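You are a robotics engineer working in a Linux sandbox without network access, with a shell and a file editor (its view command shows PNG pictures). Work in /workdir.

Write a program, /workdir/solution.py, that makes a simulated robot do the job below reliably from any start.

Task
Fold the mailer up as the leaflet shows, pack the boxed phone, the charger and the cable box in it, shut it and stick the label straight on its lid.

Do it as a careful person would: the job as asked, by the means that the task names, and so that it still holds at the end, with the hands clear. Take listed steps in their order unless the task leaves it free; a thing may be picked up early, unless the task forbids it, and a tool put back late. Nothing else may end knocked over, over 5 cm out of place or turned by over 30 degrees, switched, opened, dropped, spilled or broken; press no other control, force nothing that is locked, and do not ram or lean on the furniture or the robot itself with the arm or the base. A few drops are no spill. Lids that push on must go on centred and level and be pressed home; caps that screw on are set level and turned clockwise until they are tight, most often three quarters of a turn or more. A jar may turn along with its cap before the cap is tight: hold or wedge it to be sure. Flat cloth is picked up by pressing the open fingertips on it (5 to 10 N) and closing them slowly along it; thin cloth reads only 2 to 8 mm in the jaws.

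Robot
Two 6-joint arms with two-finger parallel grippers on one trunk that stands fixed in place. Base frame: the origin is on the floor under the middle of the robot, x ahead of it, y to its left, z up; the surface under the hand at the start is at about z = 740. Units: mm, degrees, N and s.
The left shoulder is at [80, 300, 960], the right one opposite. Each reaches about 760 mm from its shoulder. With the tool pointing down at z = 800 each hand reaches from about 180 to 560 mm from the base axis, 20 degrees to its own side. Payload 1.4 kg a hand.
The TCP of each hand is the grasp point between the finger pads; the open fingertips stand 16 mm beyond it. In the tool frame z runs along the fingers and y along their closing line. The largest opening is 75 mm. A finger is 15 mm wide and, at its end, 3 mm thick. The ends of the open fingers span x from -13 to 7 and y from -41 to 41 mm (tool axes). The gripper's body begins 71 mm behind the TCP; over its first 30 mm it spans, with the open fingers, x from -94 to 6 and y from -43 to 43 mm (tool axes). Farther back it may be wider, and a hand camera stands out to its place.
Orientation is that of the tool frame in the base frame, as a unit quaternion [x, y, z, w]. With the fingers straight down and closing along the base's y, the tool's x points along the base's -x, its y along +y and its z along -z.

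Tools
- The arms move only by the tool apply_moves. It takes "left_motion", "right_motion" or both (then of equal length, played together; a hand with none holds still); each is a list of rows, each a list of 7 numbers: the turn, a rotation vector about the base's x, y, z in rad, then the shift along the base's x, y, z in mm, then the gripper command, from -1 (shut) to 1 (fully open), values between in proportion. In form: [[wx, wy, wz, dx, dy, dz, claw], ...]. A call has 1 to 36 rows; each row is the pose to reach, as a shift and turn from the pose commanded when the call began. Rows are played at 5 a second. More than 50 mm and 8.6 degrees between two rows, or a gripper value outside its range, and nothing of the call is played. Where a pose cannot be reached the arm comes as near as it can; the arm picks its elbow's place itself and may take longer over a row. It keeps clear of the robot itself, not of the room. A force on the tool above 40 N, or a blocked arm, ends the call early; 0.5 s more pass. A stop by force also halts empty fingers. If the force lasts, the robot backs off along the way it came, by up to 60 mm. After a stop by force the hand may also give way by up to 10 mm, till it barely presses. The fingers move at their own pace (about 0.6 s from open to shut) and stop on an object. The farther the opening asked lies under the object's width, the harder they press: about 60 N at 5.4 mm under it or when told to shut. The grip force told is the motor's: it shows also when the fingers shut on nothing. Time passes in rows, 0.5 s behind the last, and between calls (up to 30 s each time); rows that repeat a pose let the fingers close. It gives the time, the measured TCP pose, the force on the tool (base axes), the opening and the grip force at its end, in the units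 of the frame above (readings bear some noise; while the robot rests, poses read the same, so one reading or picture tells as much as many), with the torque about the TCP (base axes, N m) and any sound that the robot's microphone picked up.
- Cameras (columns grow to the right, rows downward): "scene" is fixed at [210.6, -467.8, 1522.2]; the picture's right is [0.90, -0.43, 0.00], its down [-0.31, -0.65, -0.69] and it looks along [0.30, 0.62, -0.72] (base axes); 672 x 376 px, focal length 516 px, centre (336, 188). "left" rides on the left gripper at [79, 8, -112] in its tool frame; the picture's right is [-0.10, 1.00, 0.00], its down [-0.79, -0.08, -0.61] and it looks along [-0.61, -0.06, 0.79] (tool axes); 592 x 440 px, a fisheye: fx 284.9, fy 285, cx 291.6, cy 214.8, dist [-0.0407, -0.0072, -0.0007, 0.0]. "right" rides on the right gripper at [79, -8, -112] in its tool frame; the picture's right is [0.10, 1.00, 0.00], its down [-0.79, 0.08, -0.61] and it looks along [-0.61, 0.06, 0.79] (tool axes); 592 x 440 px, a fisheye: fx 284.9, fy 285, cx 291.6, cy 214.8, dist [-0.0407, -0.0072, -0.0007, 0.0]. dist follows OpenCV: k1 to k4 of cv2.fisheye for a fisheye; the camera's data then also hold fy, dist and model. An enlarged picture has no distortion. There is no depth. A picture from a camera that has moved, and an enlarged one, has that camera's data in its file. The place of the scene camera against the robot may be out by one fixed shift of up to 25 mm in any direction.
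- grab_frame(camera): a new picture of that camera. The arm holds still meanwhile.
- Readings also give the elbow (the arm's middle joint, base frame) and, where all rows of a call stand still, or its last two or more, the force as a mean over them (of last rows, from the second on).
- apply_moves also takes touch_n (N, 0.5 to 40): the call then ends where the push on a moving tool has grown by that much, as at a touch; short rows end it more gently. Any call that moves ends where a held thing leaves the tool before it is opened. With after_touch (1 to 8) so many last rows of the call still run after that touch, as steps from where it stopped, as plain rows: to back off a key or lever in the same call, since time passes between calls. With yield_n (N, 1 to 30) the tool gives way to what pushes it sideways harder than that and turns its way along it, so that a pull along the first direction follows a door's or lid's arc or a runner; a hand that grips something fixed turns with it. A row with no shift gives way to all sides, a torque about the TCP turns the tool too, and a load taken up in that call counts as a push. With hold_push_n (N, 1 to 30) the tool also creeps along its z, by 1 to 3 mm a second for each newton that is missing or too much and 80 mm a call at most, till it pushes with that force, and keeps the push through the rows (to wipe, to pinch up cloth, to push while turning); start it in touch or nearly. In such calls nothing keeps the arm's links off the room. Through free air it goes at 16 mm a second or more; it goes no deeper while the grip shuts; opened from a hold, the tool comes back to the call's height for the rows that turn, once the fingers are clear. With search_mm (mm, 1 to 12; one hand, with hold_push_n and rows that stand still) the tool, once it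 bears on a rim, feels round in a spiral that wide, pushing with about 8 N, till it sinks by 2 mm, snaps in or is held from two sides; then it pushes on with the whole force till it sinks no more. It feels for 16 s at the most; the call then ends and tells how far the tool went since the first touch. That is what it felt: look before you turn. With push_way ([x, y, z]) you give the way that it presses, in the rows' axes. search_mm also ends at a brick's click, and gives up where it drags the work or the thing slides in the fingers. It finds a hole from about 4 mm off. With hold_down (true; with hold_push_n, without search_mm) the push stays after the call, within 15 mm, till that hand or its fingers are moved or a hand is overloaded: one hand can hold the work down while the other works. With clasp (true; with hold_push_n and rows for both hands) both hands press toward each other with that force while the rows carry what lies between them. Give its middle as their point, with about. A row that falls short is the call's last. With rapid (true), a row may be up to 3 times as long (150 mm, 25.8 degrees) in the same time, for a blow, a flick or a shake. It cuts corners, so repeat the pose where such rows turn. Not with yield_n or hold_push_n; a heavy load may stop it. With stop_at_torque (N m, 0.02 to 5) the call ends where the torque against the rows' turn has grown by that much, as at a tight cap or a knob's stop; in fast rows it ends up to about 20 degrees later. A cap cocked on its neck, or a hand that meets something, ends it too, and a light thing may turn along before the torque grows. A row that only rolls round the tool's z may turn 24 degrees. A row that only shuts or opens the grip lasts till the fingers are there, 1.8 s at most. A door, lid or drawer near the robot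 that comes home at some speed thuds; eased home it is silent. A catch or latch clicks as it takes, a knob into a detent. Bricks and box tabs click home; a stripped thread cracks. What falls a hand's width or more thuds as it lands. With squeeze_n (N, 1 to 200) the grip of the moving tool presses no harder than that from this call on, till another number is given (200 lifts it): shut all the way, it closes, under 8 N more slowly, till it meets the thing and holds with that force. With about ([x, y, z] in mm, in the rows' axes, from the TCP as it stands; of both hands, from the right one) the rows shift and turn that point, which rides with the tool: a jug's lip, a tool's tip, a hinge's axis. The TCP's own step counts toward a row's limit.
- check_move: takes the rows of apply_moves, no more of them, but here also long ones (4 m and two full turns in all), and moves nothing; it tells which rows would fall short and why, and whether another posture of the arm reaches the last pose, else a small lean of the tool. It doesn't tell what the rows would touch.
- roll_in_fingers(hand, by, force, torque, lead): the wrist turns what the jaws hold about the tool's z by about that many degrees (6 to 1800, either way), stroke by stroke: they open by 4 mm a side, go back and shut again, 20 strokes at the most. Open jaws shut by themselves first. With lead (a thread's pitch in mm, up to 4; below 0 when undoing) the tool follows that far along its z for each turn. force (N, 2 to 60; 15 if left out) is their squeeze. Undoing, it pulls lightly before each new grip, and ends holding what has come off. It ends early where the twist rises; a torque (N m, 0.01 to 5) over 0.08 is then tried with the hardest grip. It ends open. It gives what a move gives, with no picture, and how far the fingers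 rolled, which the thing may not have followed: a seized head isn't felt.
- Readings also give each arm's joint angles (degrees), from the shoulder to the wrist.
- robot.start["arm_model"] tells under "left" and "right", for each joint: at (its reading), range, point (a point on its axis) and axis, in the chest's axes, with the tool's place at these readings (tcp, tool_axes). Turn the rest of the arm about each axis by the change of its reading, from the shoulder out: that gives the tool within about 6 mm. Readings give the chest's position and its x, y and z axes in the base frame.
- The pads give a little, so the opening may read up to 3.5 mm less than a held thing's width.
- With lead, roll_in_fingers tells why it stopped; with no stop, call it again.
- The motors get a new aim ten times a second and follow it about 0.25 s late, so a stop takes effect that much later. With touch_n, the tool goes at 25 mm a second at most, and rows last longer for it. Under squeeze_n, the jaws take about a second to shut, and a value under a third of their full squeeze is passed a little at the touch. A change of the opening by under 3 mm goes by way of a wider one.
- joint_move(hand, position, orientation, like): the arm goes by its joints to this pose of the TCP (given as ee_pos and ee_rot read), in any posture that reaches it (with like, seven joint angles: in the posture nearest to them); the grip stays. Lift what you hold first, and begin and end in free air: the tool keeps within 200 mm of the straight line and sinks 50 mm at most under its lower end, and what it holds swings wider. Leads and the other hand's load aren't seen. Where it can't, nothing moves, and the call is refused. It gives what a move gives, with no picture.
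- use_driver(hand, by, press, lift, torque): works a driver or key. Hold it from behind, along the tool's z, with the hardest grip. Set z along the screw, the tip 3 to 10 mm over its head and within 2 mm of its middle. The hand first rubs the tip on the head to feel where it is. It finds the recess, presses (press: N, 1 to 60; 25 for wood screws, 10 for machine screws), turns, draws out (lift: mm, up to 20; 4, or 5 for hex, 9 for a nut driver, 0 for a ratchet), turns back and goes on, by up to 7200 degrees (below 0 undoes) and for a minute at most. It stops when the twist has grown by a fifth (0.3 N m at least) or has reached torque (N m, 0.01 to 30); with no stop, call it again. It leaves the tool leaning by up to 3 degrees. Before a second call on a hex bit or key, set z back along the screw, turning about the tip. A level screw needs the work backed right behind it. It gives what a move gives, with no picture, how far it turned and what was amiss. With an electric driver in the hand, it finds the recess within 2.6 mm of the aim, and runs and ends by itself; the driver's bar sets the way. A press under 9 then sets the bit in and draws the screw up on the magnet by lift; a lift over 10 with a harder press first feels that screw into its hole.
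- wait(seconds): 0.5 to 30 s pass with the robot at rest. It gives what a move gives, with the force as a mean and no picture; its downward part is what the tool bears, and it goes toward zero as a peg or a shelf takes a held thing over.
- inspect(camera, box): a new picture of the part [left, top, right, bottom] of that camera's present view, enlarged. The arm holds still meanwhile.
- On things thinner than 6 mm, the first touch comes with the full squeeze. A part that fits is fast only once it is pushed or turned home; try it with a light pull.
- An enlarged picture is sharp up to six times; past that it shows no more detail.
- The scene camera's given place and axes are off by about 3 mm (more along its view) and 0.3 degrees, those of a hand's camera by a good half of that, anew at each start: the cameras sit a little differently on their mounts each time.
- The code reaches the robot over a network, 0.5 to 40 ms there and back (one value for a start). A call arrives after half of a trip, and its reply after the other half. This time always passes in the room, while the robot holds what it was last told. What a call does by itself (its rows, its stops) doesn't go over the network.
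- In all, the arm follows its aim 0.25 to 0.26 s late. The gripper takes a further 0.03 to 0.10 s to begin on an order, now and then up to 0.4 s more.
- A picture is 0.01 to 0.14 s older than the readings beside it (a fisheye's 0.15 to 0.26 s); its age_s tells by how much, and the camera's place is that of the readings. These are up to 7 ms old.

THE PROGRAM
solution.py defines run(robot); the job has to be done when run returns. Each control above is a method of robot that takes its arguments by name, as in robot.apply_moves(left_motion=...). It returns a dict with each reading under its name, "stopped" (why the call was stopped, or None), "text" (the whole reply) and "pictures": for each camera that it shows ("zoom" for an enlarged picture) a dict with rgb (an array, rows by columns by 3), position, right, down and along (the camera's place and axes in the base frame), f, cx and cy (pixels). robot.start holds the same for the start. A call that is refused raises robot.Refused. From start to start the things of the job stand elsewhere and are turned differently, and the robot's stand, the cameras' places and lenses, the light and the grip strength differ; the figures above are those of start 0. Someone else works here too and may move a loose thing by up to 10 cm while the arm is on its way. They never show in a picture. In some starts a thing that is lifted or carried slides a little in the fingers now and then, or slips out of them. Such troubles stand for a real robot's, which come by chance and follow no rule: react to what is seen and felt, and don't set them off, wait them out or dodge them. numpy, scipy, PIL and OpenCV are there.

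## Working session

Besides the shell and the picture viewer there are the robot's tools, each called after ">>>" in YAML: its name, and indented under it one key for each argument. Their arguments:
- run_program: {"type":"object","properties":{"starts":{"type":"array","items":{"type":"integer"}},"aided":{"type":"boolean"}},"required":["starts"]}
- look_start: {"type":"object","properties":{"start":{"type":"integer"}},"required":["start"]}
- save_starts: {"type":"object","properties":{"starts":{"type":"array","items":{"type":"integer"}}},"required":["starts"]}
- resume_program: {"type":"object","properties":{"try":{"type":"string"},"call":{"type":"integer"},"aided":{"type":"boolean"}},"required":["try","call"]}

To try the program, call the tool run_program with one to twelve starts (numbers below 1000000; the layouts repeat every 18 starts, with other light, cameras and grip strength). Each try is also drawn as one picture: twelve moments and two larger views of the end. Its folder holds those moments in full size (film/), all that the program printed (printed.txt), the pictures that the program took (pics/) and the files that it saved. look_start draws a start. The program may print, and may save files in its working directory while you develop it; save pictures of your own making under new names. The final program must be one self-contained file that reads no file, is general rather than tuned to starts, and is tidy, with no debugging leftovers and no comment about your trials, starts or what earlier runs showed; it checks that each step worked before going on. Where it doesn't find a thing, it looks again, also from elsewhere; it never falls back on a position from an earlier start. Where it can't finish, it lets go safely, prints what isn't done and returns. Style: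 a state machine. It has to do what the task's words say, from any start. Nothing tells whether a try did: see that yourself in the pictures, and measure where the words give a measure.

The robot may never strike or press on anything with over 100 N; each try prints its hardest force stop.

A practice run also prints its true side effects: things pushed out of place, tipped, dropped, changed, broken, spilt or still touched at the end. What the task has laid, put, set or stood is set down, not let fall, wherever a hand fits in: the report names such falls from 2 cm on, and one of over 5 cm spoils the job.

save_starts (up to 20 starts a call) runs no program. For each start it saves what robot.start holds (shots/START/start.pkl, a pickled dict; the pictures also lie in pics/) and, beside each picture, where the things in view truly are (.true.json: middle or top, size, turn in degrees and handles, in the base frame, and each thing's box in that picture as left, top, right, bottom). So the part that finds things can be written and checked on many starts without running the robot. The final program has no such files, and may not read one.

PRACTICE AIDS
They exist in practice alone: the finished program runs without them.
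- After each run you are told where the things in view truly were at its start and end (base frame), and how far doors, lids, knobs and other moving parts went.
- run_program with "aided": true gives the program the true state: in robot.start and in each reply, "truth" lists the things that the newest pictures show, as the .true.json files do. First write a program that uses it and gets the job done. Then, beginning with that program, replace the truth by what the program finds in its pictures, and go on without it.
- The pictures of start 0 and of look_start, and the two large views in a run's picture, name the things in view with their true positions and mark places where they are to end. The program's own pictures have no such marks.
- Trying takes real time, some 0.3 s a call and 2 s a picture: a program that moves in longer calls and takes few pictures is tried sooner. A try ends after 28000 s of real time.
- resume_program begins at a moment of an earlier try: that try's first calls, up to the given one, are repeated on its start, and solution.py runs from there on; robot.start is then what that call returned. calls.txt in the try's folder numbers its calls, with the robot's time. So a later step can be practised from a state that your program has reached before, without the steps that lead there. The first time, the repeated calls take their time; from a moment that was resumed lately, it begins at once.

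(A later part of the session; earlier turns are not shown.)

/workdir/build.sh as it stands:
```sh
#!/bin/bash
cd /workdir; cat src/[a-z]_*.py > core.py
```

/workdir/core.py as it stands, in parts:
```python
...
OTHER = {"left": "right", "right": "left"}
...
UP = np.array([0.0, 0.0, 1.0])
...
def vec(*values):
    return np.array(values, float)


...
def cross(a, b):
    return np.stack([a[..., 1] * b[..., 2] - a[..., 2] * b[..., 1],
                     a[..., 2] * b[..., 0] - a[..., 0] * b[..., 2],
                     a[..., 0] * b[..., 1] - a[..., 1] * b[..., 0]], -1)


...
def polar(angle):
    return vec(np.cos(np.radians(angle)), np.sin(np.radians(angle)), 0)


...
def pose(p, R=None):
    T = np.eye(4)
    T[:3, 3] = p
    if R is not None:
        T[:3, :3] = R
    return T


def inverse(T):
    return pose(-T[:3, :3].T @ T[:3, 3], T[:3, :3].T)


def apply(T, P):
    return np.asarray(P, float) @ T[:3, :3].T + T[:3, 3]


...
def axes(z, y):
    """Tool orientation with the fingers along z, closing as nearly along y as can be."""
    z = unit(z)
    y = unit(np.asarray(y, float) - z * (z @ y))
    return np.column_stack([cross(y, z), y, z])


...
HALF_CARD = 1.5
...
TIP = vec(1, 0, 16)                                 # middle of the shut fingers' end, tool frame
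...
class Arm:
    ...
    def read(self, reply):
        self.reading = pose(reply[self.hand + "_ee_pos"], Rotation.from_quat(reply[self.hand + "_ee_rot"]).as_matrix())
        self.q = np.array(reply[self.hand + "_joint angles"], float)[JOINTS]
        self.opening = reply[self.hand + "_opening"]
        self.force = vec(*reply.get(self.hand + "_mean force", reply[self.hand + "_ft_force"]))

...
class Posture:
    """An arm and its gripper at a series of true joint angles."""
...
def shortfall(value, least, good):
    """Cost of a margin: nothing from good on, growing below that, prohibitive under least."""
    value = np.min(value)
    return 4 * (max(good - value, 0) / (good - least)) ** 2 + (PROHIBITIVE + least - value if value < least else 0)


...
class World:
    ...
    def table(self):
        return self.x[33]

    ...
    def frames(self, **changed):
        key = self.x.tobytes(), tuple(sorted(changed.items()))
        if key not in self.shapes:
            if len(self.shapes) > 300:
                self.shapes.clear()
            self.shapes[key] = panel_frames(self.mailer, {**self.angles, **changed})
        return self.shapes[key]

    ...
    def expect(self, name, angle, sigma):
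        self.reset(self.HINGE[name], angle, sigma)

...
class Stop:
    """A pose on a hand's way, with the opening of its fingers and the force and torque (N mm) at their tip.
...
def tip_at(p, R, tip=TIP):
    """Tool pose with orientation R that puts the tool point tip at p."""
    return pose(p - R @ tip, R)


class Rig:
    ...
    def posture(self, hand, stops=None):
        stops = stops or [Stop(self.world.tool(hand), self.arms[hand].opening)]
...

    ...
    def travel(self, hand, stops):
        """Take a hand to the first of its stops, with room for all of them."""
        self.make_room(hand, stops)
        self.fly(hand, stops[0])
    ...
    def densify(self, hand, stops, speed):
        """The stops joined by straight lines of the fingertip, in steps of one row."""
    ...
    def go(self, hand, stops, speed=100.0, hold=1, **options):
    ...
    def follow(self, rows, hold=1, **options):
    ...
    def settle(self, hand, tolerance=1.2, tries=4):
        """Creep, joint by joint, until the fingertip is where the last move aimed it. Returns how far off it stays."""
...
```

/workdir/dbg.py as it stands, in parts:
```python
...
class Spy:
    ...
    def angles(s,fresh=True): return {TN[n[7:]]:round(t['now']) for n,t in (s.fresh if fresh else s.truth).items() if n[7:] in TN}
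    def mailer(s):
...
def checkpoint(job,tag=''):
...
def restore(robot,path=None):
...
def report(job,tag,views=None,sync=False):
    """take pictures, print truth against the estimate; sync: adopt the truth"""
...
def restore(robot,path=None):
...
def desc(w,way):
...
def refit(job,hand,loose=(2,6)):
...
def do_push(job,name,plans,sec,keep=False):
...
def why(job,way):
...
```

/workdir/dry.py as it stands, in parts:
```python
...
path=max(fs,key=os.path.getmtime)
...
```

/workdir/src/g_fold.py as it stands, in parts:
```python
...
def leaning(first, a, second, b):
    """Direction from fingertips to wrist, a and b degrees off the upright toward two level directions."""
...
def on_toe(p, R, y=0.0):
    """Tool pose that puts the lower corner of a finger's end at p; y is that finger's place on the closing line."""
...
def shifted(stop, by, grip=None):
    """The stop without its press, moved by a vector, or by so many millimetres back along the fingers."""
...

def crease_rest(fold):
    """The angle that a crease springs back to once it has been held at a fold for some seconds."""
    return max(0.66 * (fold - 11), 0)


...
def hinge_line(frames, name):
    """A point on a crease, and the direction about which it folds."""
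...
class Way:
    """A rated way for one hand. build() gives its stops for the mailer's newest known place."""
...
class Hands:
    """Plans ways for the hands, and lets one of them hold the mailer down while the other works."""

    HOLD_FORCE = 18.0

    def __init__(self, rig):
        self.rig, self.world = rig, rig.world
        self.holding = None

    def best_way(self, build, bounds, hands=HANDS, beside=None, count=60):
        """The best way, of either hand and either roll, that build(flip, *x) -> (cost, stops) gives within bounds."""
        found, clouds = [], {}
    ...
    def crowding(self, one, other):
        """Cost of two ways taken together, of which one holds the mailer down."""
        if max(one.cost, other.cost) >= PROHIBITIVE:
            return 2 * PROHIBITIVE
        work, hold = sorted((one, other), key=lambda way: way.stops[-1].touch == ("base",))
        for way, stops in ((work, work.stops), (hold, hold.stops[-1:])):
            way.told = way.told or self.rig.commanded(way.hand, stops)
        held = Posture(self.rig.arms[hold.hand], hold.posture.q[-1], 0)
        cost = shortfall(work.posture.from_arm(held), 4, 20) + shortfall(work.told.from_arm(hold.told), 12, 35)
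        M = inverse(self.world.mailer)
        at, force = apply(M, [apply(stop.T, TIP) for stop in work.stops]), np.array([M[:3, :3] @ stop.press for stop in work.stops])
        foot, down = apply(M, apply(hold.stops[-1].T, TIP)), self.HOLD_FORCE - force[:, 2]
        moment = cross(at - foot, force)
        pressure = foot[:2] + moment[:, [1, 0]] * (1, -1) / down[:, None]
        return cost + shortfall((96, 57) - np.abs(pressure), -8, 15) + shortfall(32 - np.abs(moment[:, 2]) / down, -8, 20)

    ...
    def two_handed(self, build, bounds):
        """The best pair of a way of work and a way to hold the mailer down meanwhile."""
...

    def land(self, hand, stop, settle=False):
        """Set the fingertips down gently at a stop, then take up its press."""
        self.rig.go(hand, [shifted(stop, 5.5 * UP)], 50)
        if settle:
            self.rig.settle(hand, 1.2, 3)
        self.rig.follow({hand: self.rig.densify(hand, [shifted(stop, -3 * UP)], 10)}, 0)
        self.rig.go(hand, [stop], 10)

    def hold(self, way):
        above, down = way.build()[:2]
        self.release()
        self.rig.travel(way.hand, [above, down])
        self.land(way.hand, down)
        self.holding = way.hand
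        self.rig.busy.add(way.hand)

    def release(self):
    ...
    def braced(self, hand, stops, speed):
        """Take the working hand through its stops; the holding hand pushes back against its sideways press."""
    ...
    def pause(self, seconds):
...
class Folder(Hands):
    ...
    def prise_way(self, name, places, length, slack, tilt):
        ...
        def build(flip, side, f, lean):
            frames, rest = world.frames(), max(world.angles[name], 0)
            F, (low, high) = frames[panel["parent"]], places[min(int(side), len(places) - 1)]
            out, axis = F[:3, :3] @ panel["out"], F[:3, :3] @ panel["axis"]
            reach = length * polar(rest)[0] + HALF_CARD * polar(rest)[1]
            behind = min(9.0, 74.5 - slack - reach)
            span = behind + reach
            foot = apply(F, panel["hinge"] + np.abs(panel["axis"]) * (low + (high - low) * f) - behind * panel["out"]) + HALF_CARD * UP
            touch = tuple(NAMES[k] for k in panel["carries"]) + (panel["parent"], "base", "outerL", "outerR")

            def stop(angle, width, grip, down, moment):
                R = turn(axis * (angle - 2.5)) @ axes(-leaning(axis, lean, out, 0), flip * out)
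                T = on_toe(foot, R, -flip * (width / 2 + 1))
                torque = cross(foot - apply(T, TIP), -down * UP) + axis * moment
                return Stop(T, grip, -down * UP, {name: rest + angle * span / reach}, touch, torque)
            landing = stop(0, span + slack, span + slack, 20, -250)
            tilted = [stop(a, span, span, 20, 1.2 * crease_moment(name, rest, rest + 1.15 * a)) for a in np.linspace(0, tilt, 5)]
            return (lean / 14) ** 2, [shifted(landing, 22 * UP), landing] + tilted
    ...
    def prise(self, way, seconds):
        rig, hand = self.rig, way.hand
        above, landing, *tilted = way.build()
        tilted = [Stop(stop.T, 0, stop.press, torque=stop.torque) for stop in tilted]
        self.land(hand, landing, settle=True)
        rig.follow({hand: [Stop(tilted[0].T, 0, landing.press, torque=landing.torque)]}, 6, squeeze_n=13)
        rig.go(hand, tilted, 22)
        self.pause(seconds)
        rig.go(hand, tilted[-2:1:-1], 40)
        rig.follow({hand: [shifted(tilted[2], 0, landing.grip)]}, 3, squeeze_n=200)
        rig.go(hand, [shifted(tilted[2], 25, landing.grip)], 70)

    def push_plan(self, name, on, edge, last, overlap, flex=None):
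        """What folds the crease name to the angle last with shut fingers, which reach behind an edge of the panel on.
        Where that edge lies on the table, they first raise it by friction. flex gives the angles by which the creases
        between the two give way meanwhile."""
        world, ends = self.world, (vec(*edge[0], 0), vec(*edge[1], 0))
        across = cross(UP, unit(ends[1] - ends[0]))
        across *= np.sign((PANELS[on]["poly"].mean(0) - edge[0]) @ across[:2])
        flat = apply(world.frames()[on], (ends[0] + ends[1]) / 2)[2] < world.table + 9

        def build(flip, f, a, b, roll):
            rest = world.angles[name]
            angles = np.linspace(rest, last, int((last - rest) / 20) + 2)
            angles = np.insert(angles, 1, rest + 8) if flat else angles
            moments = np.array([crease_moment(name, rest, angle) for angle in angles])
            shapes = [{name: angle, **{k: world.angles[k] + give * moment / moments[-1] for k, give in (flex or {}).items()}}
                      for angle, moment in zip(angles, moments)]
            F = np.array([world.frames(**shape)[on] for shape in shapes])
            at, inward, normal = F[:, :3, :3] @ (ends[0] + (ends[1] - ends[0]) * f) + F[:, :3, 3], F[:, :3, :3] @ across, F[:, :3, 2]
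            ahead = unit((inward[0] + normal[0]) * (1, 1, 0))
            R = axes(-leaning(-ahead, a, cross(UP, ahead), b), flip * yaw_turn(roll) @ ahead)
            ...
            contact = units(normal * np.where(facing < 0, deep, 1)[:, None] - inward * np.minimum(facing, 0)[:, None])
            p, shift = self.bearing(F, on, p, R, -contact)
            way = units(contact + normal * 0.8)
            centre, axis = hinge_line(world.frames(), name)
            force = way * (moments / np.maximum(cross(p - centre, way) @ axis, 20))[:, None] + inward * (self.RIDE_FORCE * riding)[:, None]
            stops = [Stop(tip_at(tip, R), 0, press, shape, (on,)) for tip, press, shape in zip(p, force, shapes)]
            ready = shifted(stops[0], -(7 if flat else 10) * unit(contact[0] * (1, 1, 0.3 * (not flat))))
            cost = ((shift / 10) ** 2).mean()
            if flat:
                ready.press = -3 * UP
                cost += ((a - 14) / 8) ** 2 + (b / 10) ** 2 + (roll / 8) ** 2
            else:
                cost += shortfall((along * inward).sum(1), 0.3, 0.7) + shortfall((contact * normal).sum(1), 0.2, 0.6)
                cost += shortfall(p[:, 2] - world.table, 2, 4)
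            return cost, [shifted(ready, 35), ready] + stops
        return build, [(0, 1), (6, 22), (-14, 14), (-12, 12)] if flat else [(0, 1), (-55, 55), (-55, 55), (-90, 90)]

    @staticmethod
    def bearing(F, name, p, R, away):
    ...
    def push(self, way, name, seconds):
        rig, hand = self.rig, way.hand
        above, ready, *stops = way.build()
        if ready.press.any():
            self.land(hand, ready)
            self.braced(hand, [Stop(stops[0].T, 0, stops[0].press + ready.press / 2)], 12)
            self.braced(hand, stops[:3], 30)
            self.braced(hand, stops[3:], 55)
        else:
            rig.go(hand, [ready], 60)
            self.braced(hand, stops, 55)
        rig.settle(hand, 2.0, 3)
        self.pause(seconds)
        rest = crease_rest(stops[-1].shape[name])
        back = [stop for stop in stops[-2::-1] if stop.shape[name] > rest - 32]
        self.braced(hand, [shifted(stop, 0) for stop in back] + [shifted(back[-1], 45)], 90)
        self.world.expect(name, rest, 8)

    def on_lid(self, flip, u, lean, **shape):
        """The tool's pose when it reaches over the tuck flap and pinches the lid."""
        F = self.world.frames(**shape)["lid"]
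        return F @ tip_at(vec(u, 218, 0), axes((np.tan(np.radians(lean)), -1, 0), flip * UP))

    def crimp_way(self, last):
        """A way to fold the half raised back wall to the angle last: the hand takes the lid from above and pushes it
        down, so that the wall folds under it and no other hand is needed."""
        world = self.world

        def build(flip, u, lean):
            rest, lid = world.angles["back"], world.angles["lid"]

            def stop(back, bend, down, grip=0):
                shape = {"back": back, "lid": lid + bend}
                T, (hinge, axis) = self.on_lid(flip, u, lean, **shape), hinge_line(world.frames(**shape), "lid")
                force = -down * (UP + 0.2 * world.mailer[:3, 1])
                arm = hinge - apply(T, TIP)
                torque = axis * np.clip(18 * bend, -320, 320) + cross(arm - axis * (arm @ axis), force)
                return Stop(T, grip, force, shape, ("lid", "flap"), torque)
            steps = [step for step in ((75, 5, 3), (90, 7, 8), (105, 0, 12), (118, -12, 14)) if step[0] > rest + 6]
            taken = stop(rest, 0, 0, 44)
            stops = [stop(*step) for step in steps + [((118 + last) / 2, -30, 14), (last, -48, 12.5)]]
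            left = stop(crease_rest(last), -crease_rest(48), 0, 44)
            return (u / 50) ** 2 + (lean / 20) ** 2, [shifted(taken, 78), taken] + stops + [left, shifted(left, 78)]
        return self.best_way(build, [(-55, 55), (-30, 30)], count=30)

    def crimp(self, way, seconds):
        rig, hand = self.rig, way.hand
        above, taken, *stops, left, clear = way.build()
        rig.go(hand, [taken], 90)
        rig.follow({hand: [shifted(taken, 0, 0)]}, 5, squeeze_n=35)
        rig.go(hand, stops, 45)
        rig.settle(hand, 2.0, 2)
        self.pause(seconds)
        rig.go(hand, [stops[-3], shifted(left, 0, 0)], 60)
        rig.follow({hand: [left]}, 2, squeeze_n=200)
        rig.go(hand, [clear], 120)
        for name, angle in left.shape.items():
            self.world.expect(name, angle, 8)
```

```bash
cd /workdir; python - <<'EOF'
s=open('src/g_fold.py').read()
i=s.index('    def on_lid(')
s=s[:i]+'''    def on_lid(self, flip, u, lean, **shape):
        """The tool's pose when it reaches over the tuck flap and pinches the lid."""
        F = self.world.frames(**shape)["lid"]
        return F @ tip_at(vec(u, 218, 0), axes((np.tan(np.radians(lean)), -1, 0), flip * UP))

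    def crimp_plan(self, last):
        """What folds the half raised back wall to the angle last: the hand draws the lid upright, pinches it from above
        and pushes it down, so that the wall folds under it and the lid is left leaning back, out of the way."""
        world = self.world

        def build(flip, u, lean):
            def stop(back, lid, down, grip=0):
                shape = {"back": back, "lid": lid}
                T, (hinge, axis) = self.on_lid(flip, u, lean, **shape), hinge_line(world.frames(**shape), "lid")
                force = -down * (UP + 0.2 * world.mailer[:3, 1])
                arm = hinge - apply(T, TIP)
                torque = axis * np.clip(18 * lid, -320, 320) + cross(arm - axis * (arm @ axis), force)
                return Stop(T, grip, force, shape, ("lid", "flap"), torque * (down > 0))

            def fork(grip, behind, below, **shape):
                edge = apply(world.frames(**shape)["flap"], (u, 280, 0))
                T = tip_at(edge - world.mailer[:3, 1] * behind + R[:, 2] * below, R)
                return Stop(T, grip, shape=shape, touch=("lid", "flap"))
            R = stop(90, 0, 0).T[:3, :3]
            upright = max(world.angles["back"], 85)
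            stops = [stop(*step) for step in ((94, 4, 6), (105, 0, 11), (118, -12, 13), ((118 + last) / 2, -30, 14), (last, -48, 12.5))]
            rest = {"back": crease_rest(last), "lid": -crease_rest(48)}
            taking = [fork(75, 20, -18), fork(75, 20, 35), stop(upright, 90 - upright, 0, 24)]
            leaving = [stop(92, -2, 0), fork(75, 20, 35, **rest), fork(75, 20, -18, **rest)]
            return (u / 50) ** 2 + (lean / 25) ** 2, taking + stops + leaving
        return build, [(-55, 55), (-35, 35)]

    def crimp(self, way, seconds):
        rig, hand = self.rig, way.hand
        above, fork, taken, *stops, upright, loose, clear = way.build()
        rig.go(hand, [fork, taken], 90)
        rig.follow({hand: [shifted(taken, 0, 0)]}, 5, squeeze_n=35)
        rig.go(hand, stops, 45)
        rig.settle(hand, 2.0, 2)
        self.pause(seconds)
        rig.go(hand, [shifted(stops[-3], 0), upright], 60)
        rig.go(hand, [shifted(upright, 0, 24), loose, clear], 110, squeeze_n=200)
        for name, angle in clear.shape.items():
            self.world.expect(name, angle, 8)
'''
open('src/g_fold.py','w').write(s)
EOF
./build.sh; cat > t10.py <<'EOF'
from t9 import *
w.expect('front',16,1)
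for x in (365,320):
  for rest in (62,70):
    w.x[31]=x; w.expect('back',rest,1); why(job,f.best_way(*f.crimp_plan(142))); T('crimp',lambda:f.two_handed(*f.crimp_plan(142)))
w.expect('back',0,1)
for x in (365,340,320):
    w.x[31]=x
    for s,e in ((1,'R'),(-1,'L')): T('lift',lambda:f.two_handed(*f.push_plan('back','wing'+e,((128*s,206),(105*s,214)),48,14,{'lid':12,'wing'+e:5})))
EOF
python t10.py
```

```text
    left 6.9 tip[-32. 142. 166.] az-180 tilt28 x[0.9 0. 0.5] -> tip[-57. 118. 219.] az-180 tilt28 x[0.9 0. 0.5]
    margin [12.  9.  7.  6.  4.  3.  3.  4.  7.  8. 11.] worst q [ 25.   7. 128.  19.  71. 115.] table 145.0 {}
    card wingL:65 wingL:43 wingL:12 wingL:4 wingL:4 wingL:4 wingL:4 wingL:4 wingL:4 wingL:43 wingL:65
crimp 2.2s 3.0 right 2.4 tip[ 1. 142. 168.] az-0 tilt35 x[ 0.8 -0. -0.6] -> tip[ 32. 118. 218.] az-0 tilt35 x[ 0.8 -0. -0.6] 
      hold  tip[-75. -30. 5.] az-124 tilt34 x[-0.9 -0.2 -0.5] 0.5
    right 1.8 tip[-14. 114. 180.] az-0 tilt33 x[ 0.8 -0. -0.5] -> tip[ 15. 118. 218.] az-0 tilt33 x[ 0.8 -0. -0.5]
    margin [13. 24. 39. 53. 60. 60. 57. 52. 40. 25. 14.] worst q [ 28.  45.  43.  75.  62. -57.] table 152.0 {}
    card wingR:100 wingL:75 wingR:56 wingR:56 wingR:56 wingR:56 wingR:56 wingR:56 wingR:56 wingL:70 wingR:95
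crimp 2.7s 2.2 right 1.8 tip[-14. 114. 180.] az-0 tilt33 x[ 0.8 -0. -0.5] -> tip[ 15. 118. 218.] az-0 tilt33 x[ 0.8 -0. -0.5] 
      hold  tip[-79. -14. 3.] az-116 tilt31 x[-0.8 0.6 0.1] 0.4
    right 1.2 tip[ -9. 142. 165.] az-0 tilt27 x[ 0.9 -0. -0.5] -> tip[ 15. 118. 219.] az-0 tilt27 x[ 0.9 -0. -0.5]
    margin [14. 25. 39. 51. 61. 57. 59. 54. 40. 28. 18.] worst q [ 31.  43.  48.  74.  67. -55.] table 154.0 {}
    card wingR:95 wingL:70 wingR:62 wingR:61 wingR:61 wingR:61 wingR:61 wingR:61 wingR:61 wingL:70 wingR:95
crimp 2.4s 2.0 right 1.2 tip[-13. 142. 165.] az-0 tilt28 x[ 0.9 -0. -0.5] -> tip[ 12. 118. 219.] az-0 tilt28 x[ 0.9 -0. -0.5] 
      hold  tip[-73. -36. 5.] az-170 tilt40 x[-0.7 0.6 -0.4] 0.7
    right 1.0 tip[-11. 114. 177.] az-0 tilt25 x[ 0.9 -0. -0.4] -> tip[ 11. 118. 220.] az-0 tilt25 x[ 0.9 -0. -0.4]
    margin [14. 25. 37. 49. 59. 60. 56. 52. 38. 25. 15.] worst q [ 34.  38.  53.  74.  70. -53.] table 154.0 {}
    card wingR:103 wingL:73 wingL:64 wingL:63 wingL:63 wingL:63 wingL:63 wingL:63 wingL:63 wingL:68 wingR:98
crimp 2.7s 1.8 right 1.0 tip[ -6. 114. 177.] az-0 tilt25 x[ 0.9 -0. -0.4] -> tip[ 16. 118. 220.] az-0 tilt25 x[ 0.9 -0. -0.4] 
      hold  tip[-68. -34. 5.] az-151 tilt42 x[-0.8 0.2 -0.6] 0.8
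lift 2.3s 7.7 right 7.7 tip[116. 222. -1.] az6 tilt15 x[-1. 0.2 0.2] -> tip[111. 147. 117.] az6 tilt15 x[-1. 0.2 0.2] 
      hold  tip[ 8. -10. 2.] az97 tilt1 x[-0.9 0.4 -0. ] 0.0
lift 2.1s 6.4 left 6.4 tip[-129. 217. -1.] az175 tilt15 x[0.9 0.2 0.3] -> tip[-124. 144. 114.] az175 tilt15 x[0.9 0.2 0.3] 
      hold  tip[-31. -21. 2.] az-30 tilt2 x[-0.1 -1. -0. ] 0.0
lift 2.5s 5.9 right 5.9 tip[116. 222. -2.] az27 tilt14 x[-1. 0.2 0.2] -> tip[111. 147. 115.] az27 tilt14 x[-1. 0.2 0.2] 
      hold  tip[57. -7. 2.] az178 tilt1 x[-1. 0.2 -0. ] 0.0
lift 2.4s 5.7 left 5.7 tip[-131. 216. -2.] az155 tilt13 x[1. 0.2 0.2] -> tip[-127. 143. 111.] az155 tilt13 x[1. 0.2 0.2] 
      hold  tip[-23. -19. 2.] az17 tilt2 x[ 0. -1. 0.] 0.0
lift 2.7s 5.7 right 5.7 tip[129. 217. -1.] az10 tilt13 x[ 0.9 -0.3 -0.2] -> tip[125. 144. 113.] az10 tilt13 x[ 0.9 -0.3 -0.2] 
      hold  tip[27. -5. 2.] az-61 tilt1 x[-1. -0.2 0. ] 0.0
lift 2.6s 3.8 left 3.8 tip[-125. 218. -1.] az175 tilt15 x[-0.9 -0.3 -0.2] -> tip[-120. 145. 115.] az175 tilt15 x[-0.9 -0.3 -0.2] 
      hold  tip[-39. -10. 1.] az-108 tilt0 x[-0.7 -0.7 -0. ] 0.0
```

```bash
cd /workdir; sed -i 's/tip_at(vec(u, 218, 0)/tip_at(vec(u, 221, 0)/' src/g_fold.py; ./build.sh; cat > solution.py <<'EOF'
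import sys; sys.path.insert(0,'/workdir')
from dbg import *
def run(robot):
    job,resumed=restore(robot); rig=job.rig; w=rig.world; f=job.folder; robot=rig.robot
    w.x[31]+=5
    do_push(job,'back',[('wing'+e,((128*s,206),(105*s,214)),50,14,{'lid':12,'wing'+e:5}) for s,e in ((1,'R'),(-1,'L'))],1)
    report(job,'lift',sync=True); checkpoint(job,'lift')
    if w.angles['back']<12: return
    do_push(job,'back',[('wing'+e,((134.8*s,175),(134.8*s,195)),115,22,{'lid':11,'wing'+e:11}) for s,e in ((1,'R'),(-1,'L'))],8)
    report(job,'back',sync=True); checkpoint(job,'back1')
    if w.angles['back']<40: return
    c,way,hold=f.two_handed(*f.crimp_plan(142)); print(c,desc(w,way)); f.hold(hold); rig.travel(way.hand,way.stops); refit(job,way.hand); f.crimp(way,9); f.release()
    report(job,'crimp',sync=True); checkpoint(job,'back2')
EOF
python dry.py 044_start10 42
```

```text
back 7.3 right 7.3 tip[117. 221. -1.] az12 tilt12 x[-1. 0.1 0.2] -> tip[112. 142. 118.] az12 tilt12 x[-1. 0.1 0.2] 
  hold  tip[49. -3. 2.] az-150 tilt1 x[-0.8 0.6 -0. ]
lift
back 1.0 left 0.4 tip[-134. 187. 36.] az-179 tilt42 x[ 0.7 -0.3 0.6] -> tip[-115. -9. 106.] az-179 tilt42 x[ 0.7 -0.3 0.6] 
  hold  tip[-77. -16. 3.] az-65 tilt38 x[0.9 0.5 0. ]
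back
1.8078561588755941 right 1.5 tip[ -9. 119. 177.] az-0 tilt31 x[ 0.9 -0. -0.5] -> tip[ 18. 118. 219.] az-0 tilt31 x[ 0.9 -0. -0.5]
crimp
dry ok 14.686456969
```

>>> resume_program:
  try: "044_start10"
  call: 42
  aided: true

```text
start 10: the program ran to its end; ended at 105 s after 20 calls; force stops 0; side effects: none; picture: runs/047_start10/film.png
truly, at the start (base frame, mm): mailer middle [359.0, -2.0, 741.0], turned -91.0 degrees; boxed phone middle [293.0, 288.0, 750.0], turned -84.0 degrees; mailer inside top [363.0, -2.0, 743.0], turned -91.0 degrees; charger middle [450.0, 286.0, 753.0], turned 91.0 degrees; cable box middle [505.0, 185.0, 749.0], turned 11.0 degrees; label middle [465.0, -295.0, 815.0], turned -103.0 degrees; mailer right outer wall middle [357.0, -128.0, 741.0], turned to -0.0 degrees (shut 90.0, open 0.0); mailer left inner wall middle [363.0, 190.0, 741.0], turned to 0.0 degrees (shut 90.0, open 0.0); mailer right front ear middle [272.0, -118.0, 741.0], turned to -0.0 degrees (shut 90.0, open 0.0); mailer right wall top middle [357.0, -160.0, 741.0], turned to 0.0 degrees (shut 90.0, open 0.0); mailer left wall top middle [362.0, 157.0, 741.0], turned to 0.0 degrees (shut 90.0, open 0.0); mailer front wall middle [273.0, 0.0, 741.0], turned to 0.0 degrees (shut 90.0, open 0.0); mailer right inner wall middle [356.0, -193.0, 741.0], turned to 0.0 degrees (shut 90.0, open 0.0); mailer left outer wall middle [362.0, 124.0, 741.0], turned to -0.0 degrees (shut 90.0, open 0.0); mailer left front ear middle [276.0, 118.0, 741.0], turned to -0.0 degrees (shut 90.0, open 0.0); mailer right back ear middle [443.0, -121.0, 741.0], turned to 0.0 degrees (shut 90.0, open 0.0)
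truly, at the end (base frame, mm): mailer middle [364.0, -1.0, 741.0], turned -91.0 degrees; boxed phone middle [293.0, 288.0, 750.0], turned -84.0 degrees; mailer inside top [368.0, -1.0, 743.0], turned -91.0 degrees; charger middle [450.0, 286.0, 753.0], turned 91.0 degrees; cable box middle [505.0, 185.0, 749.0], turned 11.0 degrees; label middle [465.0, -295.0, 815.0], turned -103.0 degrees; mailer right lid wing middle [536.0, -110.0, 742.0], turned to -0.0 degrees (shut 90.0, open 0.0); mailer right outer wall middle [362.0, -127.0, 742.0], turned to 0.7 degrees (shut 90.0, open 0.0); mailer front wall middle [278.0, 0.0, 749.0], turned to 15.4 degrees (shut 90.0, open 0.0); mailer back wall middle [451.0, -2.0, 742.0], turned to 0.0 degrees (shut 90.0, open 0.0); mailer right front ear middle [278.0, -118.0, 749.0], turned to 0.0 degrees (shut 90.0, open 0.0); mailer right wall top middle [362.0, -160.0, 742.0], turned to -0.1 degrees (shut 90.0, open 0.0); mailer right back ear middle [448.0, -121.0, 742.0], turned to 0.1 degrees (shut 90.0, open 0.0); mailer tuck flap middle [618.0, -5.0, 742.0], turned to 0.5 degrees (shut 90.0, open 0.0); mailer lid middle [536.0, -3.0, 742.0], turned to -0.0 degrees (shut 90.0, open 0.0); mailer right inner wall middle [361.0, -192.0, 743.0], turned to -0.0 degrees (shut 90.0, open 0.0)
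truly, parts that move: mailer right outer wall turns from 90 (shut) to 0 (open) degrees: -0 at the start, -0 to 0.7 on the way, 0.7 at the end; mailer left inner wall turns from 90 (shut) to 0 (open) degrees: 0 at the start, 0 to 0 on the way, 0 at the end; mailer right front ear turns from 90 (shut) to 0 (open) degrees: -0 at the start, -0 to -0 on the way, 0 at the end; mailer right wall top turns from 90 (shut) to 0 (open) degrees: 0 at the start, -0.1 to 0 on the way, -0.1 at the end; mailer left wall top turns from 90 (shut) to 0 (open) degrees: 0 at the start, 0 to 0 on the way, 0 at the end; mailer front wall turns from 90 (shut) to 0 (open) degrees: 0 at the start, 0 to 15.4 on the way, 15.4 at the end; mailer right inner wall turns from 90 (shut) to 0 (open) degrees: 0 at the start, 0 to 0 on the way, -0 at the end; mailer left outer wall turns from 90 (shut) to 0 (open) degrees: -0 at the start, -0 to 0.2 on the way, 0.2 at the end
back 7.3 right 7.3 tip[117. 221. -1.] az12 tilt12 x[-1. 0.1 0.2] -> tip[112. 142. 118.] az12 tilt12 x[-1. 0.1 0.2] 
  hold  tip[49. -3. 2.] az-150 tilt1 x[-0.8 0.6 -0. ]
lift #61 true: front=15 [364, -1, 741, -91, 0] L[42.5 -6.8 14.3] R[125.4 214.7  38.6]
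  mailer moved [-91.5 362.3  -6.3]
== CK lift call 62 t=105 cpu=5
```

```bash
cd /workdir; cat runs/047_start10/log.txt
```

```text
43 t69 fly<park R[289.9 -34.2 173.8] e[0.2 -0.2 0.3] felt[0 0 0] F7 o72.8/0 | m[364, -1][-91, 0]
44 t74 fly<travel L[53.6 -3.4 20.1] e[4.6 -0.1 2.6] felt[-1 0 -1] F10 | front=15 m[364, -1][-91, 0]
45 t75 land<hold L[50.1 -3.3 8. ] e[1.2 0. 1. ] felt[0 0 -1] F3 | front=15 m[364, -1][-91, 0]
46 t77 land<hold L[53.3 -1.7 5.5] e[4.3 1.6 6.9] felt[-1 0 -2] F6 | front=15 m[364, -1][-91, 0]
47 t79 land<hold L[54.5 -3.3 2.3] e[5.5 -0. 0.8] felt[-1 0 -18] F14 | front=15 m[364, -1][-91, 0]
48 t83 fly<travel L[54.5 -3.3 2.3] e[5.5 0. 0.8] felt[-1 0 -17] F14 R[125.4 222.6 35.9] e[1. -0.3 3.2] felt[0 -1 0] F15 | front=15 m[364, -1][-91, 0]
fit [-91.5 362.3  -6.3 739.2] front=15 | true front=15
50 t84 land<push L[50.1 -6.6 2.6] e[6.1 -1. 1.3] felt[-1 0 -17] F14 R[119.1 216.6 1.1] e[2. -4.7 -2.8] felt[0 0 0] F10 | front=15 m[364, -1][-91, 0]
51 t86 land<push L[50.1 -6.6 2.6] e[6.1 -1. 1.3] felt[-1 0 -17] F14 R[118. 222.6 0. ] e[0.9 1.3 4.6] felt[0 0 0] F13 | front=15 m[364, -1][-91, 0]
52 t87 land<push L[50.1 -6.6 2.6] e[6.1 -0.9 1.3] felt[-1 0 -17] F14 R[118.3 223.3 4.4] e[1.3 2. 6. ] felt[-1 1 -4] F7 | front=15 m[364, -1][-91, 0]
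53 t88 braced<push L[50.7 -4.8 2.9] e[6.7 0.9 1.6] felt[0 4 -18] F17 R[115.1 205.5 -0.3] e[0.4 -9.2 1.3] felt[-2 -4 -3] F13 | front=15 m[364, -1][-91, 0]
54 t92 braced<push L[50.9 -4.4 2.9] e[6.9 1.3 1.6] felt[1 5 -18] F16 R[102.6 142.7 46.9] e[-12. -57. -15.7] felt[1 0 1] F12 | front=15 m[364, -1][-91, 0]
55 t94 braced<push L[50.6 -5.4 2.9] e[6.6 0.3 1.6] felt[0 3 -18] F14 R[104.4 117.4 113.3] e[-7.9 -24.8 -5.2] felt[1 0 -1] F9 | front=15 m[364, -1][-91, 0]
56 t95 settle<push L[50.6 -5.3 2.8] e[6.6 0.4 1.5] felt[0 3 -18] F16 R[109.6 138.6 117.4] e[-2.7 -3.5 -1.1] felt[0 0 1] F9 | front=15 m[364, -1][-91, 0]
57 t96 settle<push L[50.6 -5.3 2.8] e[6.6 0.3 1.5] felt[0 3 -18] F16 R[112.2 140.8 117.2] e[-0.1 -1.3 -1.3] felt[1 0 1] F7 | front=15 m[364, -1][-91, 0]
59 t101 braced<push L[50.5 -6.2 2.8] e[6.5 -0.6 1.5] felt[-1 1 -18] F14 R[125.1 215.6 38. ] e[1. -1.1 -4.4] felt[0 0 1] F3 | front=15 m[364, -1][-91, 0]
60 t104 release<do_push L[42.5 -6.8 14.3] e[-1.5 -1.2 -2.9] felt[0 0 1] F3 | front=15 m[364, -1][-91, 0]
```

```bash
cd /workdir; python - <<'EOF'
s=open('src/g_fold.py').read()
s=s.replace('''        self.rig.follow({hand: self.rig.densify(hand, [shifted(stop, -3 * UP)], 10)}, 0)
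        self.rig.go(hand, [stop], 10)
''','''        self.rig.go(hand, [shifted(stop, -3 * UP), sunk(stop, stop.press)], 10)
''')
s=s.replace('''def crease_rest(fold):''','''def sunk(stop, press):
    """The stop a little under the surface that it lies on, so that the joints' friction is taken up downward."""
    return Stop(pose(stop.T[:3, 3] - 3 * UP, stop.T[:3, :3]), stop.grip, press, torque=stop.torque)


def crease_rest(fold):''')
s=s.replace('''            self.land(hand, ready)
            self.braced(hand, [Stop(stops[0].T, 0, stops[0].press + ready.press / 2)], 12)
''','''            self.land(hand, ready, settle=True)
            self.braced(hand, [sunk(stops[0], stops[0].press + ready.press)], 12)
''')
s=s.replace("ready.press = -3 * UP","ready.press = -3.5 * UP").replace("HOLD_FORCE = 18.0","HOLD_FORCE = 16.0")
s=s.replace("span + slack, span + slack, 20, -250","span + slack, span + slack, 18, -250").replace("stop(a, span, span, 20,","stop(a, span, span, 24,").replace("squeeze_n=13","squeeze_n=15")
open('src/g_fold.py','w').write(s)
EOF
./build.sh; python dry.py 044_start10 42 | tail -1
```

```text
dry ok 15.611819445
```

>>> resume_program:
  try: "044_start10"
  call: 42
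  aided: true

```text
start 10: the program ran to its end; ended at 104 s after 21 calls; force stops 0; side effects: none; picture: runs/048_start10/film.png
truly, at the start (base frame, mm): mailer middle [359.0, -2.0, 741.0], turned -91.0 degrees; boxed phone middle [293.0, 288.0, 750.0], turned -84.0 degrees; mailer inside top [363.0, -2.0, 743.0], turned -91.0 degrees; charger middle [450.0, 286.0, 753.0], turned 91.0 degrees; cable box middle [505.0, 185.0, 749.0], turned 11.0 degrees; label middle [465.0, -295.0, 815.0], turned -103.0 degrees; mailer right outer wall middle [357.0, -128.0, 741.0], turned to -0.0 degrees (shut 90.0, open 0.0); mailer left inner wall middle [363.0, 190.0, 741.0], turned to 0.0 degrees (shut 90.0, open 0.0); mailer right front ear middle [272.0, -118.0, 741.0], turned to -0.0 degrees (shut 90.0, open 0.0); mailer right wall top middle [357.0, -160.0, 741.0], turned to 0.0 degrees (shut 90.0, open 0.0); mailer left wall top middle [362.0, 157.0, 741.0], turned to 0.0 degrees (shut 90.0, open 0.0); mailer front wall middle [273.0, 0.0, 741.0], turned to 0.0 degrees (shut 90.0, open 0.0); mailer right inner wall middle [356.0, -193.0, 741.0], turned to 0.0 degrees (shut 90.0, open 0.0); mailer left outer wall middle [362.0, 124.0, 741.0], turned to -0.0 degrees (shut 90.0, open 0.0); mailer left front ear middle [276.0, 118.0, 741.0], turned to -0.0 degrees (shut 90.0, open 0.0); mailer right back ear middle [443.0, -121.0, 741.0], turned to 0.0 degrees (shut 90.0, open 0.0)
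truly, at the end (base frame, mm): mailer middle [364.0, -1.0, 741.0], turned -91.0 degrees; boxed phone middle [293.0, 288.0, 750.0], turned -84.0 degrees; mailer inside top [368.0, -2.0, 743.0], turned -91.0 degrees; charger middle [450.0, 286.0, 753.0], turned 91.0 degrees; cable box middle [505.0, 185.0, 749.0], turned 11.0 degrees; label middle [465.0, -295.0, 815.0], turned -103.0 degrees; mailer front wall middle [278.0, 0.0, 749.0], turned to 15.4 degrees (shut 90.0, open 0.0); mailer right lid wing middle [536.0, -110.0, 742.0], turned to 0.0 degrees (shut 90.0, open 0.0); mailer right outer wall middle [362.0, -127.0, 742.0], turned to 0.7 degrees (shut 90.0, open 0.0); mailer right front ear middle [278.0, -119.0, 749.0], turned to 0.0 degrees (shut 90.0, open 0.0); mailer back wall middle [451.0, -3.0, 742.0], turned to 0.0 degrees (shut 90.0, open 0.0); mailer right wall top middle [362.0, -160.0, 742.0], turned to -0.1 degrees (shut 90.0, open 0.0); mailer right back ear middle [448.0, -121.0, 742.0], turned to 0.1 degrees (shut 90.0, open 0.0); mailer tuck flap middle [618.0, -5.0, 742.0], turned to 0.1 degrees (shut 90.0, open 0.0); mailer lid middle [536.0, -4.0, 742.0], turned to -0.0 degrees (shut 90.0, open 0.0); mailer left outer wall middle [366.0, 125.0, 742.0], turned to 0.2 degrees (shut 90.0, open 0.0)
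truly, parts that move: mailer right outer wall turns from 90 (shut) to 0 (open) degrees: -0 at the start, -0 to 0.7 on the way, 0.7 at the end; mailer left inner wall turns from 90 (shut) to 0 (open) degrees: 0 at the start, 0 to 0 on the way, 0 at the end; mailer right front ear turns from 90 (shut) to 0 (open) degrees: -0 at the start, -0 to -0 on the way, 0 at the end; mailer right wall top turns from 90 (shut) to 0 (open) degrees: 0 at the start, -0.1 to 0 on the way, -0.1 at the end; mailer left wall top turns from 90 (shut) to 0 (open) degrees: 0 at the start, 0 to 0 on the way, 0 at the end; mailer front wall turns from 90 (shut) to 0 (open) degrees: 0 at the start, 0 to 15.4 on the way, 15.4 at the end; mailer right inner wall turns from 90 (shut) to 0 (open) degrees: 0 at the start, 0 to 0 on the way, -0 at the end; mailer left outer wall turns from 90 (shut) to 0 (open) degrees: -0 at the start, -0 to 0.2 on the way, 0.2 at the end
back 7.3 right 7.3 tip[117. 221. -1.] az12 tilt12 x[-1. 0.1 0.2] -> tip[112. 142. 118.] az12 tilt12 x[-1. 0.1 0.2] 
  hold  tip[ 32. -19. 2.] az151 tilt0 x[ 0.6 -0.8 0. ]
lift #62 true: front=15 [364, -1, 741, -91, 0] L[ 27.8 -25.7  12.5] R[126.2 215.6  40.9]
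== CK lift call 63 t=104 cpu=4
```

```bash
cd /workdir; cat runs/048_start10/log.txt | cut -c1-220
```

```text
43 t68 fly<park R[289.8 -35.2 173.6] e[0.2 -1.1 0. ] felt[0 0 0] F6 o72.8/0 | m[364, -1][-91, 0]
44 t71 fly<travel L[35.7 -20. 20.7] e[3.8 -0.8 3.2] felt[0 0 0] F9 | front=15 m[364, -1][-91, 0]
45 t72 land<hold L[31.9 -18.6 8. ] e[0.1 0.7 1. ] felt[0 0 0] F4 | front=15 m[364, -1][-91, 0]
46 t76 land<hold L[33. -16.4 2. ] e[1.2 2.8 3.5] felt[0 0 -18] F20 | front=15 m[364, -1][-91, 0]
47 t80 fly<travel L[33.2 -16.8 2. ] e[1.4 2.5 3.5] felt[0 0 -18] F19 R[125.5 220.3 31.4] e[1.1 -2.6 -1.3] felt[0 0 0] F12 | front=15 m[364, -1][-91, 0]
fit [-91.8 365.3  -5.3 739. ] front=15 | true front=15
49 t81 land<push L[29.8 -22.3 2.1] e[1.7 2.1 3.7] felt[0 0 -18] F20 R[116.2 223.6 9.1] e[-0.8 2.2 4.6] felt[0 0 -1] F14 | front=15 m[364, -1][-91, 0]
50 t82 settle<land L[29.8 -22.3 2.1] e[1.7 2.1 3.7] felt[0 0 -18] F19 R[115.5 227. 5.8] e[-1.5 5.7 1.3] felt[0 -1 0] F10 | front=15 m[364, -1][-91, 0]
51 t83 settle<land L[29.8 -22.3 2.1] e[1.7 2.2 3.7] felt[0 0 -18] F20 R[116.1 222.9 4.5] e[-1. 1.6 0. ] felt[0 0 -1] F14 | front=15 m[364, -1][-91, 0]
52 t84 settle<land L[29.8 -22.3 2.1] e[1.7 2.2 3.7] felt[0 0 -18] F19 R[116.8 217.4 -2. ] e[-0.2 -3.9 -6.6] felt[0 0 -1] F10 | front=15 m[364, -1][-91, 0]
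53 t86 land<push L[29.7 -22.1 2. ] e[1.6 2.4 3.6] felt[0 0 -18] F22 R[118.3 215.3 -3.8] e[1.3 -6. 0.2] felt[0 0 -5] F11 | front=15 m[364, -1][-91, 0]
54 t88 braced<push L[30.1 -20.4 2.1] e[2. 4.1 3.7] felt[1 4 -18] F22 R[115.7 209.3 -3.3] e[0.9 -5.4 0.7] felt[-2 -4 -5] F14 | front=15 m[364, -1][-91, 0]
55 t91 braced<push L[30.4 -19.9 2.1] e[2.2 4.5 3.7] felt[2 5 -18] F22 R[106.1 143.9 45.5] e[-8.5 -55.7 -17.3] felt[0 0 3] F13 | front=15 m[364, -1][-91, 0]
56 t93 braced<push L[29.9 -20.9 2.1] e[1.7 3.6 3.7] felt[1 2 -18] F20 R[109.2 118.5 111. ] e[-3.1 -23.6 -7.5] felt[0 0 1] F9 | front=15 m[364, -1][-91, 0]
57 t94 settle<push L[29.9 -20.9 2.1] e[1.7 3.6 3.7] felt[1 2 -18] F20 R[110.9 137.8 118.2] e[-1.4 -4.4 -0.3] felt[0 0 1] F8 | front=15 m[364, -1][-91, 0]
58 t95 settle<push L[29.9 -20.9 2.1] e[1.7 3.6 3.7] felt[1 2 -18] F20 R[112.2 143.4 118. ] e[-0.1 1.3 -0.4] felt[1 0 2] F9 | front=15 m[364, -1][-91, 0]
60 t100 braced<push L[29.5 -22.2 2.1] e[1.4 2.3 3.7] felt[0 0 -18] F21 R[125.7 216.5 40.4] e[1.6 -0.2 -2.5] felt[0 -1 0] F4 | front=15 m[364, -1][-91, 0]
61 t103 release<do_push L[27.8 -25.7 12.5] e[-0.3 -1.2 -1.9] felt[0 0 -1] F4 | front=15 m[364, -1][-91, 0]
```

```bash
cd /workdir
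python - <<'EOF'
s=open('src/g_fold.py').read()
s=s.replace('''    def push_plan(self, name, on, edge, last, overlap, flex=None):''','''    def push_plan(self, name, on, edge, last, overlap, flex=None, first=None):''')
s=s.replace('''between the two give way meanwhile."""''','''between the two give way meanwhile. With first, the panel will have been laid on the fingers at that angle."""''')
s=s.replace('''flat = apply(world.frames()[on], (ends[0] + ends[1]) / 2)[2] < world.table + 9''','''flat = not first and apply(world.frames()[on], (ends[0] + ends[1]) / 2)[2] < world.table + 9''')
s=s.replace('''            angles = np.linspace(rest, last, int((last - rest) / 20) + 2)''','''            angles = np.linspace(first or rest, last, int((last - rest) / 20) + 2)''')
s=s.replace('''            if flat:
                ready.press''','''            if first:
                return cost + shortfall(contact[0, 2], 0.7, 0.85), [shifted(stops[0], 50), shifted(stops[0], 0)] + stops
            if flat:
                ready.press''')
s=s.replace('''[(0, 1), (-55, 55), (-55, 55), (-90, 90)]

''','''[(0, 1), (-55, 62), (-55, 55), (-90, 90)]

''')
s=s.replace('''    def on_lid(self''','''    def lever_way(self, work):
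        """A way to press the raised front wall flat, which levers the rest of the blank off the table."""
        def build(flip, u, a, b, roll):
            M = self.world.mailer
            R = axes(-leaning(M[:3, 0], a, M[:3, 1], b), flip * polar(roll))
            down = Stop(on_toe(apply(M, (u, -98, HALF_CARD)), R), press=-5 * UP, shape={"front": 0}, touch=("front",))
            above = Stop(on_toe(apply(self.world.frames()["front"], (u, -100, HALF_CARD)) + 12 * UP, R), touch=("front",))
            return (a * a + b * b) / 2500 + (u / 60) ** 2, [above, down]
        waiting = Way(work.hand, None, work.stops[:2], Posture(self.rig.arms[work.hand], work.posture.q[:2], 0), 0)
        return self.best_way(build, [(-75, 75), (-40, 40), (-20, 20), (-90, 90)], [OTHER[work.hand]], waiting)

    def on_lid(self''')
s=s.replace('''        work, hold = sorted((one, other), key=lambda way: way.stops[-1].touch == ("base",))
''','''        work, hold = sorted((one, other), key=lambda way: way.stops[-1].touch == ("base",))
        if hold.stops[-1].touch != ("base",):
            work, hold = other, one
''')
s=s.replace('''        M = inverse(self.world.mailer)
        at, force''','''        if hold.stops[-1].touch != ("base",):
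            return cost
        M = inverse(self.world.mailer)
        at, force''')
s=s.replace('''        self.land(way.hand, down)
        self.holding''','''        self.land(way.hand, down, above=apply(above.T, TIP)[2] - apply(down.T, TIP)[2] - 10.5)
        self.holding''')
s=s.replace('''    def land(self, hand, stop, settle=False):
        """Set the fingertips down gently at a stop, then take up its press."""
        self.rig.go(hand, [shifted(stop, 5.5 * UP)], 50)''','''    def land(self, hand, stop, settle=False, above=5.5):
        """Set the fingertips down gently at a stop, then take up its press."""
        self.rig.go(hand, [shifted(stop, 5.5 * UP)], 50 if above < 8 else 30)''')
open('src/g_fold.py','w').write(s)
EOF
./build.sh; cat > t10.py <<'EOF'
from t9 import *
w.expect('front',16,1)
for x in (365,420):
    w.x[31]=x
    for s,e in ((1,'R'),(-1,'L')):
        p=f.push_plan('back','wing'+e,((134.8*s,175),(134.8*s,195)),115,26,{'lid':11,'wing'+e:11},10)
        r=T('lift',lambda:f.two_handed(*p))
        if r[1]: why(job,r[1]); why(job,f.lever_way(r[1]))
        else: why(job,f.best_way(*p))
EOF
python t10.py
```

```text
lift 1.0s none
    right 115.6 tip[125. 193. 12.] az-9 tilt38 x[-0.2 -1. 0. ] -> tip[114. -6. 105.] az-9 tilt38 x[-0.2 -1. 0. ]
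    margin [28. 27. 27. 38. 39. 39. 39. 40. 40.] worst q [ 5. 71. 51. 47. 54. 21.] table 26.0 {'feeder': 10}
    card lid:69 lid:38 lid:38 lid:36 lid:34 lid:33 lid:29 lid:27 lid:24
lift 3.1s 2.0 left 1.4 tip[-118. 187. 15.] az-176 tilt56 x[ 0. -1. -0.] -> tip[-112. -3. 105.] az-176 tilt56 x[ 0. -1. -0.] 
      hold  tip[-17. -7. 3.] az-87 tilt36 x[1. 0.1 0. ] 0.5
    left 1.4 tip[-118. 187. 15.] az-176 tilt56 x[ 0. -1. -0.] -> tip[-112. -3. 105.] az-176 tilt56 x[ 0. -1. -0.]
    margin [16. 20. 20. 20. 20. 20. 20. 20. 21.] worst q [-1. 77. 40. 59. 34.  2.] table 24.0 {'cable': 20}
    card lid:72 lid:31 lid:31 lid:29 lid:28 lid:26 lid:25 lid:24 lid:23
    right 0.0 tip[ -1. -98. 2.] az70 tilt1 x[ 1. 0.1 -0. ] -> tip[ -1. -98. 2.] az70 tilt1 x[ 1. 0.1 -0. ]
    margin [45. 49.] worst q [ 59.  40.  97.  43.  89. -35.] table 23.0 {}
    card base:43 base:35
lift 1.0s none
    right 111.4 tip[124. 194. 13.] az-22 tilt46 x[-0.2 -1. -0.1] -> tip[115. -3. 101.] az-22 tilt46 x[-0.2 -1. -0.1]
    margin [30. 23. 23. 35. 35. 36. 36. 37. 37.] worst q [ 4. 75. 47. 34. 50. 25.] table 24.0 {'feeder': 9}
    card lid:70 lid:37 lid:37 lid:33 lid:34 lid:32 lid:30 lid:27 lid:25
lift 2.9s 4.4 left 2.2 tip[-121. 189. 14.] az-147 tilt63 x[ 0.5 -0.9 -0.1] -> tip[-116. 7. 92.] az-147 tilt63 x[ 0.5 -0.9 -0.1] 
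      hold  tip[-58. -18. 5.] az-57 tilt44 x[ 0.9 0.1 -0.4] 1.0
    left 2.2 tip[-121. 189. 14.] az-147 tilt63 x[ 0.5 -0.9 -0.1] -> tip[-116. 7. 92.] az-147 tilt63 x[ 0.5 -0.9 -0.1]
    margin [25. 28. 28. 28. 28. 28. 28. 29. 29.] worst q [ -2.  60.  88. -12.  40.  45.] table 12.0 {'cable': 23}
    card innerL:58 lid:33 lid:33 lid:30 lid:31 lid:30 lid:28 lid:27 lid:25
    right 0.0 tip[ 2. -98. 1.] az106 tilt0 x[1. 0.1 0. ] -> tip[ 2. -98. 1.] az106 tilt0 x[1. 0.1 0. ]
    margin [41. 45.] worst q [ 53.  45.  87.  47.  90. -43.] table 23.0 {}
    card base:42 base:35
```

```bash
cd /workdir; cat > solution.py <<'EOF'
import sys; sys.path.insert(0,'/workdir')
from dbg import *
def run(robot):
    job,resumed=restore(robot); rig=job.rig; w=rig.world; f=job.folder; robot=rig.robot
    w.x[31]+=5
    c,work,hold=min((f.two_handed(*f.push_plan('back','wing'+e,((134.8*s,175),(134.8*s,195)),115,26,{'lid':11,'wing'+e:11},10)) for s,e in ((1,'R'),(-1,'L'))),key=lambda r:r[0])
    lever=f.lever_way(work); print(c,desc(w,work),lever.cost)
    rig.travel(work.hand,work.stops); refit(job,work.hand); rig.busy.add(work.hand)
    f.hold(lever); report(job,'levered',['scene',work.hand])
    rig.go(work.hand,[work.build()[1]],50); f.hold(hold); rig.busy.discard(work.hand); report(job,'held',[work.hand])
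    f.push(work,'back',8); f.release()
    report(job,'back',sync=True); checkpoint(job,'back1')
    if w.angles['back']<40: return
    c,way,hold=f.two_handed(*f.crimp_plan(142)); print(c,desc(w,way)); f.hold(hold); rig.travel(way.hand,way.stops); refit(job,way.hand); f.crimp(way,9); f.release()
    report(job,'crimp',sync=True); checkpoint(job,'back2')
EOF
python dry.py 044_start10 42
```

```text
2.0487045022827255 left 1.0 tip[-117. 194. 17.] az-173 tilt58 x[-0.1 -1. -0.3] -> tip[-111. -9. 108.] az-173 tilt58 x[-0.1 -1. -0.3] 0.013949537833780288
levered
held
back
1.9185356456317915 right 1.5 tip[-10. 119. 177.] az-0 tilt31 x[ 0.9 -0. -0.5] -> tip[ 17. 118. 219.] az-0 tilt31 x[ 0.9 -0. -0.5]
crimp
dry ok 8.747123265
```

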